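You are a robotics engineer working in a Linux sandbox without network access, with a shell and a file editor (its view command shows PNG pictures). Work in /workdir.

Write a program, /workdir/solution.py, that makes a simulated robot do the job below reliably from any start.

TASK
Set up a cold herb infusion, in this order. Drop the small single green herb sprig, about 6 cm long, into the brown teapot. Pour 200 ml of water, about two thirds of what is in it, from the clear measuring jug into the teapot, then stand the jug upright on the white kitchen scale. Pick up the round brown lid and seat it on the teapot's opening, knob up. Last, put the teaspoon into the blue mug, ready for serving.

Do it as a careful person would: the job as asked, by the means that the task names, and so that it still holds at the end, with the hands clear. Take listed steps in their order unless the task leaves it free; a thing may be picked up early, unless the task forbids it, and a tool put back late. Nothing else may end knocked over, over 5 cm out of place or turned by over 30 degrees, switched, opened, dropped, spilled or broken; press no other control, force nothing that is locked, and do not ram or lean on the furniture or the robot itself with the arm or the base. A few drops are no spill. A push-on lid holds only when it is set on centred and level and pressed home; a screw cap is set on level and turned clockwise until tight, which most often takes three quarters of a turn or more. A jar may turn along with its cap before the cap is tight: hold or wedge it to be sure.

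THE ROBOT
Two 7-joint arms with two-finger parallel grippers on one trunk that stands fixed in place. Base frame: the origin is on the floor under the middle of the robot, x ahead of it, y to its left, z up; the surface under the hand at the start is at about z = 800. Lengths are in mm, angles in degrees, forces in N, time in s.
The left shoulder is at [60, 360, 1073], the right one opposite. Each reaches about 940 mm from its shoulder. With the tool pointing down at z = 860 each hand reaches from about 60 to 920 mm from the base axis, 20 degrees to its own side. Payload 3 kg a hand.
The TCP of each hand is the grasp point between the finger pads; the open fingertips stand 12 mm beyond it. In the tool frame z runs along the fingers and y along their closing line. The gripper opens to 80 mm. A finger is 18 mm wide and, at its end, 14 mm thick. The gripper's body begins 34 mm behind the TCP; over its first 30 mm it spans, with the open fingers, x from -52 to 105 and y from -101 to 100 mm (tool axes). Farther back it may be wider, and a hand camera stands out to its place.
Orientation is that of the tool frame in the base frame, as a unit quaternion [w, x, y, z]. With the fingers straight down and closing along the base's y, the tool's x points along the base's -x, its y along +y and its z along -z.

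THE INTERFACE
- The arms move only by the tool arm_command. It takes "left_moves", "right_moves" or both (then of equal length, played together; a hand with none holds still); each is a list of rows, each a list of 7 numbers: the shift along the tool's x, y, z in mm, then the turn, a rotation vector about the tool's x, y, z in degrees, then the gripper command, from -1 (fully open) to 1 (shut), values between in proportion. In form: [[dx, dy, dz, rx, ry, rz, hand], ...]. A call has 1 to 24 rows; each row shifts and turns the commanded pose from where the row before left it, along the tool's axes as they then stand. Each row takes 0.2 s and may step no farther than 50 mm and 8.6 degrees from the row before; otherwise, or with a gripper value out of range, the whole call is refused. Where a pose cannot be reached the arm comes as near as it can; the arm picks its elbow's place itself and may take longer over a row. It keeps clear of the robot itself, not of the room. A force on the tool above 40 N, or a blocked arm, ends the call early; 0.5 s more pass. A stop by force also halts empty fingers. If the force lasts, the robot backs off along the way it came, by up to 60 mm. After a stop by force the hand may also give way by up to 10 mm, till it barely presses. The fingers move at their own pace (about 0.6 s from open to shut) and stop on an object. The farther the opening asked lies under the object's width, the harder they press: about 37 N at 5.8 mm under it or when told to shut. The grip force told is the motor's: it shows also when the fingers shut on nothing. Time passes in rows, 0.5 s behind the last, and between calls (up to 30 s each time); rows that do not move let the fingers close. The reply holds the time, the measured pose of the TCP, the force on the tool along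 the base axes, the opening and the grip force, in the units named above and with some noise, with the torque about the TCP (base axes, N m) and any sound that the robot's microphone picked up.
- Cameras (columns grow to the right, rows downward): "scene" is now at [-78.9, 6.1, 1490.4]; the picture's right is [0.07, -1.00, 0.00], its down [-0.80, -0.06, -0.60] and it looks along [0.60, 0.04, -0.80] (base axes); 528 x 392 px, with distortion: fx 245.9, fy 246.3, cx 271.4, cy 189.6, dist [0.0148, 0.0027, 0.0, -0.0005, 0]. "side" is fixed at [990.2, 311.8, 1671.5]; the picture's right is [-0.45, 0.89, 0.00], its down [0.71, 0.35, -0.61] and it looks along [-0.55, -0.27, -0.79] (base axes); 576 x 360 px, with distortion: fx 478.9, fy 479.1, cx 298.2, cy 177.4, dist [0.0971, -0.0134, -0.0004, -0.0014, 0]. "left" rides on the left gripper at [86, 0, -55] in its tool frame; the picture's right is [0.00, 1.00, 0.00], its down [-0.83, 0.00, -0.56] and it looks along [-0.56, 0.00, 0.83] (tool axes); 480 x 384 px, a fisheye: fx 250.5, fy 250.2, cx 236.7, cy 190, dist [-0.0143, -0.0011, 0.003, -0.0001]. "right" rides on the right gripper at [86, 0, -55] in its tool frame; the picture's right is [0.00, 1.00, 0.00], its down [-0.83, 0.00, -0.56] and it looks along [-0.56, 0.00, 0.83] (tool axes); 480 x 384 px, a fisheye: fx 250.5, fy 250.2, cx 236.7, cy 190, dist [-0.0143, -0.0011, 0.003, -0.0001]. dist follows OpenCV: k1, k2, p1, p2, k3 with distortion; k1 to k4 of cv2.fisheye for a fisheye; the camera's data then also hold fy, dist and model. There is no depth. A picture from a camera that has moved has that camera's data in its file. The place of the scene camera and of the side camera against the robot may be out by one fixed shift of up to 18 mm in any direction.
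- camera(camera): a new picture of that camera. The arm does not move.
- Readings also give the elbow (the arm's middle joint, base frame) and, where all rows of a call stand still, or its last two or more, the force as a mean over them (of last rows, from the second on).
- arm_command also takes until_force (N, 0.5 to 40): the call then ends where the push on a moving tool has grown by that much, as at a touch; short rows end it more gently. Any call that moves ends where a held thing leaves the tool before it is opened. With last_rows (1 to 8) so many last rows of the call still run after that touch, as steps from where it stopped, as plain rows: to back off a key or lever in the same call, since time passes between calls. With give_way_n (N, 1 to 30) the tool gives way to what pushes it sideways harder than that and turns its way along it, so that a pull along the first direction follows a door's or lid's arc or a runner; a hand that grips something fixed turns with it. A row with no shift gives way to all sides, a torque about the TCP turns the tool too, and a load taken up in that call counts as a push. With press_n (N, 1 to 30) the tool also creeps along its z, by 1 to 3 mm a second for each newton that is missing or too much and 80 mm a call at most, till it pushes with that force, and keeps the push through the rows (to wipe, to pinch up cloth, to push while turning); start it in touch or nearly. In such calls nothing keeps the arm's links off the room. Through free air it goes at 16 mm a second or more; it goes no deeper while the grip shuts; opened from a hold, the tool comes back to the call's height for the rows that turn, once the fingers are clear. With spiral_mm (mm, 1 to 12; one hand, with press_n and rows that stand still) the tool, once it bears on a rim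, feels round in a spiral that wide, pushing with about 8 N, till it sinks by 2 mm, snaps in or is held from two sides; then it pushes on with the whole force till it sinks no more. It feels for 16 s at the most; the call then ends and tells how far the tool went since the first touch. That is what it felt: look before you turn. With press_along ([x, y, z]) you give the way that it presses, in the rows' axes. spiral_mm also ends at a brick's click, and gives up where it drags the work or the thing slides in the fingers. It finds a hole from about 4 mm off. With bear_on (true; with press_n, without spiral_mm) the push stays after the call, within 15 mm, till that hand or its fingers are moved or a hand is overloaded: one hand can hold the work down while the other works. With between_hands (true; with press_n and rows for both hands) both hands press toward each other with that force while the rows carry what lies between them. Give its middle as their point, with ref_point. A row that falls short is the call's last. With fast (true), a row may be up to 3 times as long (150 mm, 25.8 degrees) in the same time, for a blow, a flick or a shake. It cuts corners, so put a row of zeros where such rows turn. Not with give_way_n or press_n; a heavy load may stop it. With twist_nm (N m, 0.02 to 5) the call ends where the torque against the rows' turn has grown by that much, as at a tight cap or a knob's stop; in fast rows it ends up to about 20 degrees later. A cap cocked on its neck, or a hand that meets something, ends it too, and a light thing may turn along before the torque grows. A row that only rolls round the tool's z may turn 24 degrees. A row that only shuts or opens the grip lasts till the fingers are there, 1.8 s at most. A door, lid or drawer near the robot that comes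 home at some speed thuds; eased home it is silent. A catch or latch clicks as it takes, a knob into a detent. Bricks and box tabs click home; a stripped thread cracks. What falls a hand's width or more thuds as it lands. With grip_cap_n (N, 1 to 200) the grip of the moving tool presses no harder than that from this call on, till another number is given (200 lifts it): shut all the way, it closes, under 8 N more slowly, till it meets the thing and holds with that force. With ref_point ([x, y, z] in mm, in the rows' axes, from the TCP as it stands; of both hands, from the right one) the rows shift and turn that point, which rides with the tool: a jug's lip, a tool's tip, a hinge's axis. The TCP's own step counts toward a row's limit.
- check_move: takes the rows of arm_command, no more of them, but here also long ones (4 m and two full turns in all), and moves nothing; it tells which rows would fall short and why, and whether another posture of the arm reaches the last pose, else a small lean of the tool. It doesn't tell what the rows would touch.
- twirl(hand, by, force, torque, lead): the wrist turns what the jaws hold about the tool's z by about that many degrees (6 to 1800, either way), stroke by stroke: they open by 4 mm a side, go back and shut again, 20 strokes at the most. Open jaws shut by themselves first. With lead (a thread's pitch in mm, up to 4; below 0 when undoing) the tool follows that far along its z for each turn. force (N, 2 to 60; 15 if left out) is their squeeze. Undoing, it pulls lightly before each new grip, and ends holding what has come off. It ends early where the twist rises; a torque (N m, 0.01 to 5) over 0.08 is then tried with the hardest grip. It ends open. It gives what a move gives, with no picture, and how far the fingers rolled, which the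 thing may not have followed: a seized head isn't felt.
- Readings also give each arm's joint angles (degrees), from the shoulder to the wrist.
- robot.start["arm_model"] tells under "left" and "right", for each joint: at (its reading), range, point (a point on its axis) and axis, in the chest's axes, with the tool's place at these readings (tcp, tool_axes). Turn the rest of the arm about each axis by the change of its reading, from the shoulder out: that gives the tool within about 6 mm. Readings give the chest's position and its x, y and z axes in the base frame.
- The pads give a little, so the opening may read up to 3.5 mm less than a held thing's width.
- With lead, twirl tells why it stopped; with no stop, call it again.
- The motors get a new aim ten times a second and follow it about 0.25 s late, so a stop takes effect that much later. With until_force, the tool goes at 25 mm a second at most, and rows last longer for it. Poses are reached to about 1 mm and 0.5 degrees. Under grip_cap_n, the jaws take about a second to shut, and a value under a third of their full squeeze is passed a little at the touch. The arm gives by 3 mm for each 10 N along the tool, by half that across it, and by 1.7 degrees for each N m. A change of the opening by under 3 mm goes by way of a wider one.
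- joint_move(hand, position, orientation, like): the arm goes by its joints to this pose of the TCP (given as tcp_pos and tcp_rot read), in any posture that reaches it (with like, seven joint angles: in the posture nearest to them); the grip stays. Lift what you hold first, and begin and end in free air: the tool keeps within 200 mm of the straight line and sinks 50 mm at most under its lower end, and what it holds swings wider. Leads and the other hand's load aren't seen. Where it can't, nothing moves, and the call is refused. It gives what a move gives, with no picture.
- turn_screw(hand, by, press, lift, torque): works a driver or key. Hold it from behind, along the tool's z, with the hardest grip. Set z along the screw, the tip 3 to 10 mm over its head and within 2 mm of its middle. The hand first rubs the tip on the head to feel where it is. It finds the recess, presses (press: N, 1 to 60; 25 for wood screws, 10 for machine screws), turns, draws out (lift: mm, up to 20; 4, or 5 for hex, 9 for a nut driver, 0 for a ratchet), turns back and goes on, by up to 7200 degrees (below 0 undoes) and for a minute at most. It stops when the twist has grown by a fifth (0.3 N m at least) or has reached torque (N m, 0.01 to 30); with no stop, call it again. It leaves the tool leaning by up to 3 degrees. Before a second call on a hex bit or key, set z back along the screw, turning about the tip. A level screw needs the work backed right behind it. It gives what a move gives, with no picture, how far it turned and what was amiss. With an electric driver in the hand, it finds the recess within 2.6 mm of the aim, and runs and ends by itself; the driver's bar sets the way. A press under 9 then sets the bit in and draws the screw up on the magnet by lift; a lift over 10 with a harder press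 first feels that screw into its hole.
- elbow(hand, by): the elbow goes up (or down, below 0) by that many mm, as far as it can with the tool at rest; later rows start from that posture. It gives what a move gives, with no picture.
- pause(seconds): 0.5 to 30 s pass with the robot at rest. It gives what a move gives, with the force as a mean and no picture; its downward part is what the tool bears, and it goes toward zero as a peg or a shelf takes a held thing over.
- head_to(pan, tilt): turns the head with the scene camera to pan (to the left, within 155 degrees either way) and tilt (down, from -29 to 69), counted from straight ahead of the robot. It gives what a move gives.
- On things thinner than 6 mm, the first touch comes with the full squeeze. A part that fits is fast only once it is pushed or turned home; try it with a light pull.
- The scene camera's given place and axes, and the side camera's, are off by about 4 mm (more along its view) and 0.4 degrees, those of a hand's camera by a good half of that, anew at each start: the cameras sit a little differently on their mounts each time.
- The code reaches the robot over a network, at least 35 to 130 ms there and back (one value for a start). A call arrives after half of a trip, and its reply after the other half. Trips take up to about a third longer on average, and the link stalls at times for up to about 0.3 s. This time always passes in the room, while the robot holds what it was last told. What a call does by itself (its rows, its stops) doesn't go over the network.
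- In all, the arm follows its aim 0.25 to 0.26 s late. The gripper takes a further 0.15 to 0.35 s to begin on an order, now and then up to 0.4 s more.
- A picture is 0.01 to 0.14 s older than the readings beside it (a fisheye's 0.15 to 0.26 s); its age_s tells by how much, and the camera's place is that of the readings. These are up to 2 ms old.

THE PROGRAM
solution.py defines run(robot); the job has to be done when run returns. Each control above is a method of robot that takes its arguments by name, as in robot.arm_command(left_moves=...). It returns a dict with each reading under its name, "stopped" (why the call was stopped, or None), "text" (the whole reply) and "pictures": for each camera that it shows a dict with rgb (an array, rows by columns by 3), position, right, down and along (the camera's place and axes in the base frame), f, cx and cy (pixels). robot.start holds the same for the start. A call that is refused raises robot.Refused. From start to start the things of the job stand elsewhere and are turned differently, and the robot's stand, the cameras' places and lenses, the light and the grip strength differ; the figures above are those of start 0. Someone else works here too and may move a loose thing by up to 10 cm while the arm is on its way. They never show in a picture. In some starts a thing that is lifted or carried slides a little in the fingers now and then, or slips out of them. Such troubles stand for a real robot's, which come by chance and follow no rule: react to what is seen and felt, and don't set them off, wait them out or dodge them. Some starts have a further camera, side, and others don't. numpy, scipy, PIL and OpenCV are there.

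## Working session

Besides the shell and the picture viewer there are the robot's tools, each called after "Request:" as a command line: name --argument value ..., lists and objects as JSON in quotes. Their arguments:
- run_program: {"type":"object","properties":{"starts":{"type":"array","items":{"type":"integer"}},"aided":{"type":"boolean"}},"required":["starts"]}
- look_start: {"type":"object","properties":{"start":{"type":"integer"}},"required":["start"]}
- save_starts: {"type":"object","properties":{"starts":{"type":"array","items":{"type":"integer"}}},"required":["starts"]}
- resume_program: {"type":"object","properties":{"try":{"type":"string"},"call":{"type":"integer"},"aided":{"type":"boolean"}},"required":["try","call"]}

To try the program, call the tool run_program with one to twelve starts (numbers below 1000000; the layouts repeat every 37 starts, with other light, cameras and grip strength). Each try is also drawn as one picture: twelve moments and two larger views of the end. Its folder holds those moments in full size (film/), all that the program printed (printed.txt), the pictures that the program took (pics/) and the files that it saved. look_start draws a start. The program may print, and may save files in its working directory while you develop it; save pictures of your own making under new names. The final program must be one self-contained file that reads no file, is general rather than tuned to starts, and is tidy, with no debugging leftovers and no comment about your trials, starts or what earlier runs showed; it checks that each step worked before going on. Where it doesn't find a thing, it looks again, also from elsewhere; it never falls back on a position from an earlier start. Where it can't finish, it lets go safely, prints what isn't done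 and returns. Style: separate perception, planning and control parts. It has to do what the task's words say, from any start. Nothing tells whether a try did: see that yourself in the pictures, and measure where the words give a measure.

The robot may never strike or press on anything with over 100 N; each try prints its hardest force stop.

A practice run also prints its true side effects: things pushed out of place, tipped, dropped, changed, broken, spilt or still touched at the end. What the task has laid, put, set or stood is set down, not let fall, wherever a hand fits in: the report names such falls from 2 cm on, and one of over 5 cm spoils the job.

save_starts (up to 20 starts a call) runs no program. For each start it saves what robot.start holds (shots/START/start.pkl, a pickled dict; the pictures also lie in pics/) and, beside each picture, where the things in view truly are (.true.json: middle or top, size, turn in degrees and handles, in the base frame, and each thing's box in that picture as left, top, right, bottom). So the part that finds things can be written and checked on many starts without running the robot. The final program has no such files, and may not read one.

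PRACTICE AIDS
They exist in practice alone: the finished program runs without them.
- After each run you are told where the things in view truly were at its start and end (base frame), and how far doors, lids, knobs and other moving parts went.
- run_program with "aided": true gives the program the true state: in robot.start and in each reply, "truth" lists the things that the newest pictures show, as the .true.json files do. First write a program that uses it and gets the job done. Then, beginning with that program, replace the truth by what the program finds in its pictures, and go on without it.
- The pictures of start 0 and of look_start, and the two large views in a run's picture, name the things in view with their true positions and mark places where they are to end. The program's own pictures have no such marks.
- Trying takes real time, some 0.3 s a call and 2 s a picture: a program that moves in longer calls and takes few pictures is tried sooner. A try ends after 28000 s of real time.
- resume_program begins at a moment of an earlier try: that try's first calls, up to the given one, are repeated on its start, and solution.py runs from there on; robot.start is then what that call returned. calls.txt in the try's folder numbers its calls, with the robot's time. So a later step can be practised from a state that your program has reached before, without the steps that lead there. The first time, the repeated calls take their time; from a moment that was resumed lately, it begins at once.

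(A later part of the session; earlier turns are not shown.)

Request:
run_program --starts '[1,4,22,34]' --aided true

```text
start 1: the program ran to its end; ended at 273 s after 177 calls; force stops 0; side effects: none; picture: runs/042_start1/film.png
truly, at the start (base frame, mm): marjoram sprig middle [450.0, 165.0, 806.0], turned 50.0 degrees; teapot middle [646.0, 0.0, 859.0], turned 0.0 degrees; measuring jug middle [625.0, 169.0, 872.0], turned 180.0 degrees; kitchen scale pan top [528.0, 400.0, 818.0], turned -90.0 degrees; teapot lid middle [414.0, -7.0, 820.0], turned 2.0 degrees; teaspoon middle [434.0, -205.0, 807.0], turned -84.0 degrees; mug middle [538.0, -278.0, 847.0], turned 53.0 degrees; lemon sign middle [794.0, 260.0, 928.0], turned -84.0 degrees; rose jar clasp middle [754.0, 162.0, 910.0], turned to 9.0 degrees (shut 184.0, open 9.0); rose sign middle [833.0, 173.0, 929.0], turned -90.0 degrees; bottle cap middle [753.0, 349.0, 913.0], turned 162.0 degrees; bottle cap middle [707.0, 405.0, 913.0], turned 3.0 degrees; bottle cap middle [747.0, 391.0, 894.0], turned 108.0 degrees; dropper cap middle [795.0, 348.0, 875.0], turned 160.0 degrees; lemon jar middle [791.0, 265.0, 876.0], turned -90.0 degrees; dropper cap middle [705.0, 447.0, 875.0], turned -117.0 degrees
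truly, at the end (base frame, mm): marjoram sprig middle [450.0, 165.0, 806.0], turned 50.0 degrees; teapot middle [646.0, 0.0, 859.0], turned 0.0 degrees; measuring jug middle [625.0, 169.0, 872.0], turned 180.0 degrees; kitchen scale pan top [528.0, 400.0, 818.0], turned -90.0 degrees; teapot lid middle [414.0, -7.0, 820.0], turned 2.0 degrees; teaspoon middle [434.0, -205.0, 807.0], turned -84.0 degrees; mug middle [538.0, -278.0, 847.0], turned 53.0 degrees; bottle cap middle [707.0, 405.0, 913.0], turned 3.0 degrees; dropper cap middle [705.0, 447.0, 875.0], turned -117.0 degrees; kitchen scale middle [510.0, 400.0, 809.0], turned -90.0 degrees; flour scoop middle [560.0, -455.0, 821.0], turned 174.0 degrees; dropper cap middle [733.0, 473.0, 875.0], turned -134.0 degrees; kitchen scale tare button middle [424.0, 345.0, 819.0], slid to -0.0 (shut 0.0, open 2.0); bottle cap middle [753.0, 349.0, 913.0], turned 162.0 degrees; dropper cap middle [745.0, 430.0, 875.0], turned 73.0 degrees; bottle cap middle [747.0, 391.0, 894.0], turned 108.0 degrees
truly, parts that move: rose jar clasp turns from 184 (shut) to 9 (open) degrees: 9 at the start, 9 to 9 on the way, 9 at the end; kitchen scale tare button slides from 0 (shut) to 2 (open) mm: -0 at the start, -0 to -0 on the way, -0 at the end; chamomile jar clasp turns from 184 (shut) to 9 (open) degrees: 9 at the start, 9 to 9 on the way, 9 at the end; rose jar lid turns from 0 (shut) to 221 (open) degrees: 221 at the start, 221 to 221 on the way, 221 at the end; bottle drawer slides from 0 (shut) to 310 (open) mm: 0 at the start, 0 to 0 on the way, 0 at the end; packing drawer slides from 0 (shut) to 310 (open) mm: 0 at the start, 0 to 0 on the way, 0 at the end
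~~~^^^^^^^^^^^^^^^^^^^^^^^^^^^^^^^^^^^^^^^^
TypeError: _g() got an unexpected keyword argument 'rest'
 | lid FAILED TypeError("_g() got an unexpected keyword argument 'rest'") old=job.pick(name,same,[g.arm]); job.lift(arm,hold)
             ~~~~~~~~^^^^^^^^^^^^^^^^^^^
  File "solution.py", line 1642, in pick
    arm.grasp(name, rest=at_height(look, arm.aim[2]))
    ~~~~~~~~~^^^^^^^^^^^^^^^^^^^^^^^^^^^^^^^^^^^^^^^^
TypeError: _g() got an unexpected keyword argument 'rest'
 | Setback: there is no room to grasp the spoon. | spoon FAILED TypeError("_g() got an unexpected keyword argument 'rest'") , hold = self.pick("spoon", planner, arms)
                ~~~~~~~~~^^^^^^^^^^^^^^^^^^^^^^^^
  File "solution.py", line 1642, in pick
    arm.grasp(name, rest=at_height(look, arm.aim[2]))
    ~~~~~~~~~^^^^^^^^^^^^^^^^^^^^^^^^^^^^^^^^^^^^^^^^
TypeError: _g() got an unexpected keyword argument 'rest'

start 4: the program ran to its end; ended at 213 s after 126 calls; force stops 0; side effects: none; picture: runs/042_start4/film.png
truly, at the start (base frame, mm): marjoram sprig middle [451.0, 88.0, 806.0], turned 53.0 degrees; teapot middle [646.0, -50.0, 859.0], turned 0.0 degrees; measuring jug middle [633.0, 141.0, 872.0], turned 67.0 degrees; kitchen scale pan top [528.0, 350.0, 818.0], turned -90.0 degrees; teapot lid middle [432.0, -60.0, 820.0], turned 33.0 degrees; teaspoon middle [419.0, -220.0, 807.0], turned 73.0 degrees; mug middle [628.0, -293.0, 847.0], turned -46.0 degrees; lemon sign middle [794.0, 210.0, 928.0], turned -84.0 degrees; bottle cap middle [707.0, 355.0, 913.0], turned 3.0 degrees; bottle cap middle [753.0, 299.0, 913.0], turned 162.0 degrees; rose sign middle [833.0, 122.0, 929.0], turned -90.0 degrees; bottle cap middle [747.0, 341.0, 894.0],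 turned 108.0 degrees; dropper cap middle [705.0, 397.0, 875.0], turned -117.0 degrees; rose jar clasp middle [754.0, 112.0, 910.0], turned to 9.0 degrees (shut 184.0, open 9.0); dropper cap middle [745.0, 380.0, 875.0], turned 73.0 degrees; dropper cap middle [795.0, 298.0, 875.0], turned 160.0 degrees
truly, at the end (base frame, mm): marjoram sprig middle [516.0, 161.0, 806.0], turned 55.0 degrees; teapot middle [646.0, -50.0, 859.0], turned 0.0 degrees; measuring jug middle [633.0, 141.0, 872.0], turned 67.0 degrees; kitchen scale pan top [528.0, 350.0, 818.0], turned -90.0 degrees; teapot lid middle [432.0, -60.0, 820.0], turned 33.0 degrees; teaspoon middle [419.0, -220.0, 807.0], turned 73.0 degrees; mug middle [628.0, -293.0, 847.0], turned -46.0 degrees; bottle cap middle [707.0, 355.0, 913.0], turned 3.0 degrees; dropper cap middle [705.0, 397.0, 875.0], turned -117.0 degrees; dropper cap middle [733.0, 422.0, 875.0], turned -134.0 degrees; kitchen scale middle [510.0, 350.0, 809.0], turned -90.0 degrees; dropper cap middle [745.0, 380.0, 875.0], turned 73.0 degrees; flour scoop middle [560.0, -505.0, 821.0], turned 174.0 degrees; bottle cap middle [747.0, 341.0, 894.0], turned 108.0 degrees; kitchen scale tare button middle [424.0, 295.0, 819.0], slid to -0.0 (shut 0.0, open 2.0); bottle cap middle [753.0, 299.0, 913.0], turned 162.0 degrees
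truly, parts that move: rose jar clasp turns from 184 (shut) to 9 (open) degrees: 9 at the start, 9 to 9 on the way, 9 at the end; kitchen scale tare button slides from 0 (shut) to 2 (open) mm: -0 at the start, -0 to -0 on the way, -0 at the end; chamomile jar clasp turns from 184 (shut) to 9 (open) degrees: 9 at the start, 9 to 9 on the way, 9 at the end; lavender jar clasp turns from 184 (shut) to 9 (open) degrees: 9 at the start, 9 to 9 on the way, 9 at the end; bottle drawer slides from 0 (shut) to 310 (open) mm: 0 at the start, 0 to 0 on the way, 0 at the end; packing drawer slides from 0 (shut) to 310 (open) mm: 0 at the start, 0 to 0 on the way, 0 at the end
me, rest=at_height(look, arm.aim[2]))
    ~~~~~~~~~^^^^^^^^^^^^^^^^^^^^^^^^^^^^^^^^^^^^^^^^
TypeError: _g() got an unexpected keyword argument 'rest'
 | lid FAILED TypeError("_g() got an unexpected keyword argument 'rest'") old=job.pick(name,same,[g.arm]); job.lift(arm,hold)
             ~~~~~~~~^^^^^^^^^^^^^^^^^^^
  File "solution.py", line 1642, in pick
    arm.grasp(name, rest=at_height(look, arm.aim[2]))
    ~~~~~~~~~^^^^^^^^^^^^^^^^^^^^^^^^^^^^^^^^^^^^^^^^
TypeError: _g() got an unexpected keyword argument 'rest'
 | spoon FAILED TypeError("_g() got an unexpected keyword argument 'rest'") old=job.pick(name,same,[g.arm]); job.lift(arm,hold)
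             ~~~~~~~~^^^^^^^^^^^^^^^^^^^
  File "solution.py", line 1642, in pick
    arm.grasp(name, rest=at_height(look, arm.aim[2]))
    ~~~~~~~~~^^^^^^^^^^^^^^^^^^^^^^^^^^^^^^^^^^^^^^^^
TypeError: _g() got an unexpected keyword argument 'rest'

start 22: the program ran to its end; ended at 278 s after 177 calls; force stops 0; side effects: none; picture: runs/042_start22/film.png
truly, at the start (base frame, mm): marjoram sprig middle [403.0, 232.0, 806.0], turned 35.0 degrees; teapot middle [646.0, 0.0, 859.0], turned 0.0 degrees; measuring jug middle [611.0, 183.0, 872.0], turned -22.0 degrees; kitchen scale pan top [528.0, 400.0, 818.0], turned -90.0 degrees; teapot lid middle [435.0, -17.0, 820.0], turned 145.0 degrees; teaspoon middle [426.0, -162.0, 807.0], turned -75.0 degrees; mug middle [554.0, -306.0, 847.0], turned -121.0 degrees; bottle cap middle [708.0, 405.0, 913.0], turned 3.0 degrees; lemon sign middle [794.0, 260.0, 928.0], turned -84.0 degrees; ramekin middle [760.0, -250.0, 823.0], turned -90.0 degrees; bottle cap middle [753.0, 349.0, 913.0], turned 162.0 degrees; bottle cap middle [900.0, -320.0, 906.0], turned -90.0 degrees; dropper cap middle [705.0, 447.0, 875.0], turned -117.0 degrees; bottle cap middle [747.0, 391.0, 894.0], turned 108.0 degrees; calendula jar middle [856.0, 25.0, 903.0], turned -90.0 degrees; dropper cap middle [745.0, 430.0, 875.0], turned 73.0 degrees
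truly, at the end (base frame, mm): marjoram sprig middle [403.0, 232.0, 806.0], turned 35.0 degrees; teapot middle [646.0, 0.0, 859.0], turned 0.0 degrees; measuring jug middle [611.0, 183.0, 872.0], turned -22.0 degrees; kitchen scale pan top [528.0, 400.0, 818.0], turned -90.0 degrees; teapot lid middle [435.0, -17.0, 820.0], turned 145.0 degrees; teaspoon middle [426.0, -162.0, 807.0], turned -75.0 degrees; mug middle [554.0, -306.0, 847.0], turned -121.0 degrees; bottle cap middle [708.0, 405.0, 913.0], turned 3.0 degrees; dropper cap middle [705.0, 447.0, 875.0], turned -117.0 degrees; kitchen scale middle [510.0, 400.0, 809.0], turned -90.0 degrees; flour scoop middle [560.0, -455.0, 821.0], turned 174.0 degrees; dropper cap middle [733.0, 472.0, 875.0], turned -134.0 degrees; kitchen scale tare button middle [424.0, 345.0, 819.0], slid to -0.0 (shut 0.0, open 2.0); dropper cap middle [745.0, 430.0, 875.0], turned 73.0 degrees; bottle cap middle [753.0, 349.0, 913.0], turned 162.0 degrees; bottle cap middle [747.0, 391.0, 894.0], turned 108.0 degrees
truly, parts that move: kitchen scale tare button slides from 0 (shut) to 2 (open) mm: -0 at the start, -0 to -0 on the way, -0 at the end; rose jar clasp turns from 184 (shut) to 9 (open) degrees: 9 at the start, 9 to 9 on the way, 9 at the end; chamomile jar clasp turns from 184 (shut) to 9 (open) degrees: 9 at the start, 9 to 9 on the way, 9 at the end; rose jar lid turns from 0 (shut) to 221 (open) degrees: 221 at the start, 221 to 221 on the way, 221 at the end; bottle drawer slides from 0 (shut) to 310 (open) mm: 0 at the start, 0 to 0 on the way, 0 at the end; packing drawer slides from 0 (shut) to 310 (open) mm: 0 at the start, 0 to 0 on the way, 0 at the end
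~~~^^^^^^^^^^^^^^^^^^^^^^^^^^^^^^^^^^^^^^^^
TypeError: _g() got an unexpected keyword argument 'rest'
 | lid FAILED TypeError("_g() got an unexpected keyword argument 'rest'") old=job.pick(name,same,[g.arm]); job.lift(arm,hold)
             ~~~~~~~~^^^^^^^^^^^^^^^^^^^
  File "solution.py", line 1642, in pick
    arm.grasp(name, rest=at_height(look, arm.aim[2]))
    ~~~~~~~~~^^^^^^^^^^^^^^^^^^^^^^^^^^^^^^^^^^^^^^^^
TypeError: _g() got an unexpected keyword argument 'rest'
 | Setback: there is no room to grasp the spoon. | spoon FAILED TypeError("_g() got an unexpected keyword argument 'rest'") , hold = self.pick("spoon", planner, arms)
                ~~~~~~~~~^^^^^^^^^^^^^^^^^^^^^^^^
  File "solution.py", line 1642, in pick
    arm.grasp(name, rest=at_height(look, arm.aim[2]))
    ~~~~~~~~~^^^^^^^^^^^^^^^^^^^^^^^^^^^^^^^^^^^^^^^^
TypeError: _g() got an unexpected keyword argument 'rest'

start 34: the program ran to its end; ended at 242 s after 151 calls; force stops 0; side effects: none; picture: runs/042_start34/film.png
truly, at the start (base frame, mm): marjoram sprig middle [472.0, 259.0, 806.0], turned 155.0 degrees; teapot middle [696.0, 0.0, 859.0], turned 0.0 degrees; measuring jug middle [665.0, 193.0, 872.0], turned 38.0 degrees; kitchen scale pan top [578.0, 400.0, 818.0], turned -90.0 degrees; teapot lid middle [456.0, 167.0, 820.0], turned -85.0 degrees; teaspoon middle [475.0, -283.0, 807.0], turned 40.0 degrees; mug middle [680.0, -307.0, 847.0], turned -24.0 degrees; bottle cap middle [757.0, 405.0, 913.0], turned 3.0 degrees; lemon sign middle [844.0, 260.0, 928.0], turned -84.0 degrees; bottle cap middle [803.0, 349.0, 913.0], turned 162.0 degrees; kitchen scale tare button middle [474.0, 345.0, 819.0], slid to -0.0 (shut 0.0, open 2.0); rose jar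 clasp middle [804.0, 162.0, 910.0], turned to 9.0 degrees (shut 184.0, open 9.0); dropper cap middle [755.0, 447.0, 875.0], turned -117.0 degrees; kitchen scale middle [560.0, 400.0, 809.0], turned -90.0 degrees; bottle cap middle [797.0, 391.0, 894.0], turned 108.0 degrees; dropper cap middle [795.0, 430.0, 875.0], turned 73.0 degrees
truly, at the end (base frame, mm): marjoram sprig middle [472.0, 259.0, 806.0], turned 155.0 degrees; teapot middle [696.0, 0.0, 859.0], turned 0.0 degrees; measuring jug middle [665.0, 193.0, 872.0], turned 38.0 degrees; kitchen scale pan top [578.0, 400.0, 818.0], turned -90.0 degrees; teapot lid middle [456.0, 167.0, 820.0], turned -85.0 degrees; teaspoon middle [475.0, -283.0, 807.0], turned 40.0 degrees; mug middle [680.0, -307.0, 847.0], turned -24.0 degrees; kitchen scale tare button middle [474.0, 345.0, 819.0], slid to -0.0 (shut 0.0, open 2.0); kitchen scale middle [560.0, 400.0, 809.0], turned -90.0 degrees; bottle cap middle [757.0, 405.0, 913.0], turned 3.0 degrees; flour scoop middle [610.0, -455.0, 821.0], turned 174.0 degrees; dropper cap middle [755.0, 447.0, 875.0], turned -117.0 degrees; dropper cap middle [783.0, 473.0, 875.0], turned -134.0 degrees; dropper cap middle [795.0, 430.0, 875.0], turned 73.0 degrees; bottle cap middle [803.0, 349.0, 913.0], turned 162.0 degrees; bottle cap middle [797.0, 391.0, 894.0], turned 108.0 degrees
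truly, parts that move: kitchen scale tare button slides from 0 (shut) to 2 (open) mm: -0 at the start, -0 to -0 on the way, -0 at the end; rose jar clasp turns from 184 (shut) to 9 (open) degrees: 9 at the start, 9 to 9 on the way, 9 at the end; chamomile jar clasp turns from 184 (shut) to 9 (open) degrees: 9 at the start, 9 to 9 on the way, 9 at the end; rose jar lid turns from 0 (shut) to 221 (open) degrees: 221 at the start, 221 to 221 on the way, 221 at the end; bottle drawer slides from 0 (shut) to 310 (open) mm: 0 at the start, 0 to 0 on the way, 0 at the end; packing drawer slides from 0 (shut) to 310 (open) mm: 0 at the start, 0 to 0 on the way, 0 at the end
me, rest=at_height(look, arm.aim[2]))
    ~~~~~~~~~^^^^^^^^^^^^^^^^^^^^^^^^^^^^^^^^^^^^^^^^
TypeError: _g() got an unexpected keyword argument 'rest'
 | lid FAILED TypeError("_g() got an unexpected keyword argument 'rest'") old=job.pick(name,same,[g.arm]); job.lift(arm,hold)
             ~~~~~~~~^^^^^^^^^^^^^^^^^^^
  File "solution.py", line 1642, in pick
    arm.grasp(name, rest=at_height(look, arm.aim[2]))
    ~~~~~~~~~^^^^^^^^^^^^^^^^^^^^^^^^^^^^^^^^^^^^^^^^
TypeError: _g() got an unexpected keyword argument 'rest'
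 | spoon FAILED TypeError("_g() got an unexpected keyword argument 'rest'") old=job.pick(name,same,[g.arm]); job.lift(arm,hold)
             ~~~~~~~~^^^^^^^^^^^^^^^^^^^
  File "solution.py", line 1642, in pick
    arm.grasp(name, rest=at_height(look, arm.aim[2]))
    ~~~~~~~~~^^^^^^^^^^^^^^^^^^^^^^^^^^^^^^^^^^^^^^^^
TypeError: _g() got an unexpected keyword argument 'rest'
```

```bash
cd /workdir/dev; ls; cat logger.py; cat exp.sh; cat build.sh; cat exp_tight.py; wc -l src/*
```

```text
aided_stub.py
build.sh
cam.py
chk.py
cl.pkl
common.py
data.py
ds.py
e1.py
e2.py
e3.py
e4.py
e5.py
e6.py
e7.py
e8.py
ed.py
exp.sh
exp_cm.py
exp_hook.py
exp_slip.py
exp_sprig.py
exp_tight.py
exp_tip.py
exp_two.py
exp_water.py
f1.py
f10.py
f11.py
f12.py
f13.py
f14.py
f2.py
f3.py
f4.py
f5.py
f6.py
f7.py
f8.py
f9.py
final_v6.py
final_v7b.py
final_v8.py
fs.py
g1.py
g2.py
g3.py
g4.py
g5.py
g6.py
g7.py
h1.py
h2.py
h3.py
h4.py
j1.py
j2.py
j3.py
j4.py
k1.py
k2.py
kin0.py
lib0.py
logger.py
m1.py
m2.py
mem.py
mock.py
plan_test.py
pr.py
pt.py
pt2.py
q1.py
q2.py
q3.py
q4.py
q5.py
resume_build.py
rp.py
s1.py
s2.py
s3.py
sheet.py
slip.py
sp.py
src
src_v1
src_v2
src_v3
src_v4
src_v5
src_v6
src_v7a
src_v7b
src_v8
t5.py
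t6.py
t7.py
tr.py
v.png
v2.png
x0.py
x1.py
x2.py
x3.py
x4.py

# ---- development only: logs pictures and events
import pickle as _pickle, sys as _sys, builtins as _bi
_run = run
_lines = []
def print(*a, **k):
    _lines.append(' '.join(str(round(float(x),1)) if isinstance(x,(float,np.floating)) else str(x) for x in a))
_NAMES={'marjoram sprig':'sprig','teapot':'teapot','measuring jug':'jug','teapot lid':'lid','teaspoon':'spoon','mug':'mug','kitchen scale pan':'scale'}
class _Spy:
    def __init__(s, robot):
        s._r = robot; s.start = robot.start; s.Refused = robot.Refused; s.log = []; s.last = robot.start; s.n = 0; s.trace=[]
        s._note(robot.start,'start')
    def _note(s, r, name):
        if 'TRUE' not in globals(): globals()['TRUE']={}
        for t in r.get('truth') or []:
            if t['name'] in _NAMES: TRUE[t['name']] = t
        if 'time' in r:
            s.last = r
            s.trace.append((s.n,name,_sys._getframe(2).f_code.co_name,{k:v for k,v in r.items() if k not in('pictures','truth','arm_model','text')},{_NAMES[t['name']]:t for t in r.get('truth') or [] if t['name'] in _NAMES}))
            for k in r:
                if 'sound' in k or 'hear' in k or 'micro' in k: print('  [%d] %s: %s'%(s.n,k,r[k]))
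            if r.get('stopped') and 'as was asked' not in r['stopped']: print('  [%d] %s'%(s.n,r['stopped'][:90]))
    def __getattr__(s, name):
        f = getattr(s._r, name)
        def call(**k):
            s.n += 1
            r = f(**k); s._note(r,name)
            if name == 'camera':
                fr = _sys._getframe(1); tags = []
                while fr and len(tags) < 5:
                    tags.append(fr.f_code.co_name + (':'+fr.f_locals['name'] if isinstance(fr.f_locals.get('name'),str) else '')); fr = fr.f_back
                d = dict(r['pictures'][k['camera']]); d.update(cam=k['camera'], tags=tags, call=s.n, truth={_NAMES[n]:t for n,t in TRUE.items()}, seen=[_NAMES[t['name']] for t in r.get('truth') or [] if t['name'] in _NAMES],
                    read={a:b for a,b in s.last.items() if a not in('pictures','truth','text','arm_model')})
                s.log.append(d)
            return r
        return call
def run(robot):
    spy = _Spy(robot)
    try: _run(spy)
    finally:
        _pickle.dump(spy.log, open('log.pkl','wb')); _pickle.dump(spy.trace, open('trace.pkl','wb'))
        open('out.txt','w').write('\n'.join(_lines)+'\n')
        _bi.print(' | '.join(l for l in _lines if not l.startswith(('#','  [')))[-globals().get("TAIL",600):])
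def _wrap(name, show):
    f = globals()[name]
    def g(*a, **k):
        r = f(*a, **k); print('#', name, show(r, a) if r is not None else None); return r
    globals()[name] = g
_wrap('plan_pours', lambda r, a: [(np.round(p.start[[0,1,3]]).astype(int).tolist(), int(p.yaw), round(p.margin), round(p.clearance)) for p in r[:1]])
_wrap('best_route', lambda r, a: 'az%.0f spin%.0f lift%.0f %s' % (np.degrees(np.arctan2(*r.hold.place[1::-1])), r.hold.spin, r.stances[1,2]-800, np.round(r.stances[[0,4,-1]][:,[0,1,3]]).astype(int).tolist()))
_wrap('plan_rest', lambda r, a: np.round(r))
_wrap('best_grasp', lambda r, a: '%s %s m%.2f c%.0f' % (r.arm.side, np.round(r.way[-1]), r.merit, r.clearance))
_wrap('lid_slip', lambda r, a: r.round(1))
_cf = BothHands.can_follow
def _c(self, way):
    r = _cf(self, way); print('# can_follow' if r else 'CANNOT follow', way[-1][3]); return r
BothHands.can_follow = _c
_touch = Arm.touch
def _t(self, pose, **k):
    r = _touch(self, pose, **k); print('# touch', _sys._getframe(1).f_code.co_name, r, self.aim[2] - pose[2]); return r
Arm.touch = _t
_grasp = Arm.grasp
def _g(self, name):
    _grasp(self, name); print('# grasp', name, self.opening, self.reading[self.side + '_grip_force'])
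Arm.grasp = _g
#!/bin/bash
# exp.sh file : aided build with run() replaced by the file
cd /workdir/dev
cat src/a_geometry.py src/b_perception.py src/c_planning.py src/d_control.py $1 logger.py > ../solution.py; python3 -m py_compile ../solution.py
#!/bin/bash
cd /workdir/dev
case $1 in
 aided) cat src/a_geometry.py aided_stub.py src/c_planning.py src/d_control.py logger.py > ../solution.py;;
 dev) cat src/a_geometry.py src/b_perception.py src/c_planning.py src/d_control.py logger.py > ../solution.py;;
 final) cat src/a_geometry.py src/b_perception.py src/c_planning.py src/d_control.py > ../solution.py;;
esac
python3 -m py_compile ../solution.py && wc -l ../solution.py

def _place(job,name,planner,target,opening):
    job.survey(name,'teapot'); t=target(job); real=job.things[name]
    g=planner(job.arms,job.obstacles(name),t)
    if not g: print(name,'no set-up'); return
    d=0 if name=='lid' else real.yaw-t.yaw
    def same(arms,obstacles,th):
        d=0 if name=='lid' else th.yaw-t.yaw; p=g.way[-1].copy(); p[:3]=th.point((0,0,0))+turn(Z,d)@(p[:3]-t.point((0,0,0)))
        return best_grasp(arms,obstacles,[(np.r_[p[:3],s,p[4:]],0) for s in spins_like(p[3]+d,30 if name=='lid' and 0 else 360)],opening)
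    arm,hold=job.pick(name,same,[g.arm]); job.lift(arm,hold)
    arm.move(*g.way[:2],step=20); arm.lower(g.way[2]); arm.lower(g.way[3]); arm.touch(g.way[4],force=3,step=1); arm.release(g.opening)
    arm.move(*g.way[3:0:-1],step=12); arm.go_home()
    for a in job.arms: a.tried.clear()
    print('SET',name,np.round(np.array(t[:3])-(job.things['teapot'][:3] if name!='spoon' else (job.clutter.table_edge,0,0))).tolist())
def run(robot):
    job=Job(robot); rng=np.random.default_rng(int(robot.start['left_tcp_pos'][0]*10))
    def by_pot(spots):
        s=spots[rng.integers(len(spots))]
        return lambda job:Thing(*job.things['teapot'].point((*s,0))[:2],rng.uniform(0,180))
    def flat(arms,obstacles,sp): return best_grasp(arms[1:],obstacles,[(spoon_grip(sp,s,0),0) for s in spins_like(sp.yaw,180)],30)
    for name,planner,target,op,step,done in (
        ('sprig',plan_sprig_grasp,by_pot([(-120,-25),(-135,-10),(-100,-45),(-125,0)]),54,job.drop_sprig,job.sprig_is_done),
        ('lid',plan_lid_shift,by_pot([(-120,0),(-108,-22),(-140,0),(-125,-28),(-112,-12)]),38,job.seat_lid,job.lid_is_done),
        ('spoon',flat,lambda job:Thing(job.clutter.table_edge+rng.uniform(0,30),job.things['teapot'].y-70,rng.uniform(-50,50)),30,job.serve_spoon,job.spoon_is_done)):
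        try:
            job.attempt=0; job.guarded(lambda:_place(job,name,planner,target,op))
            job.accomplish(step,done); print(name,'DONE')
        except Exception as e: print(name,'FAILED',repr(e),__import__('traceback').format_exc()[-300:] if not isinstance(e,GiveUp) else ''); job.recover()
    job.recover()
  139 src/a_geometry.py
  544 src/b_perception.py
  593 src/c_planning.py
  700 src/d_control.py
 1976 total
```

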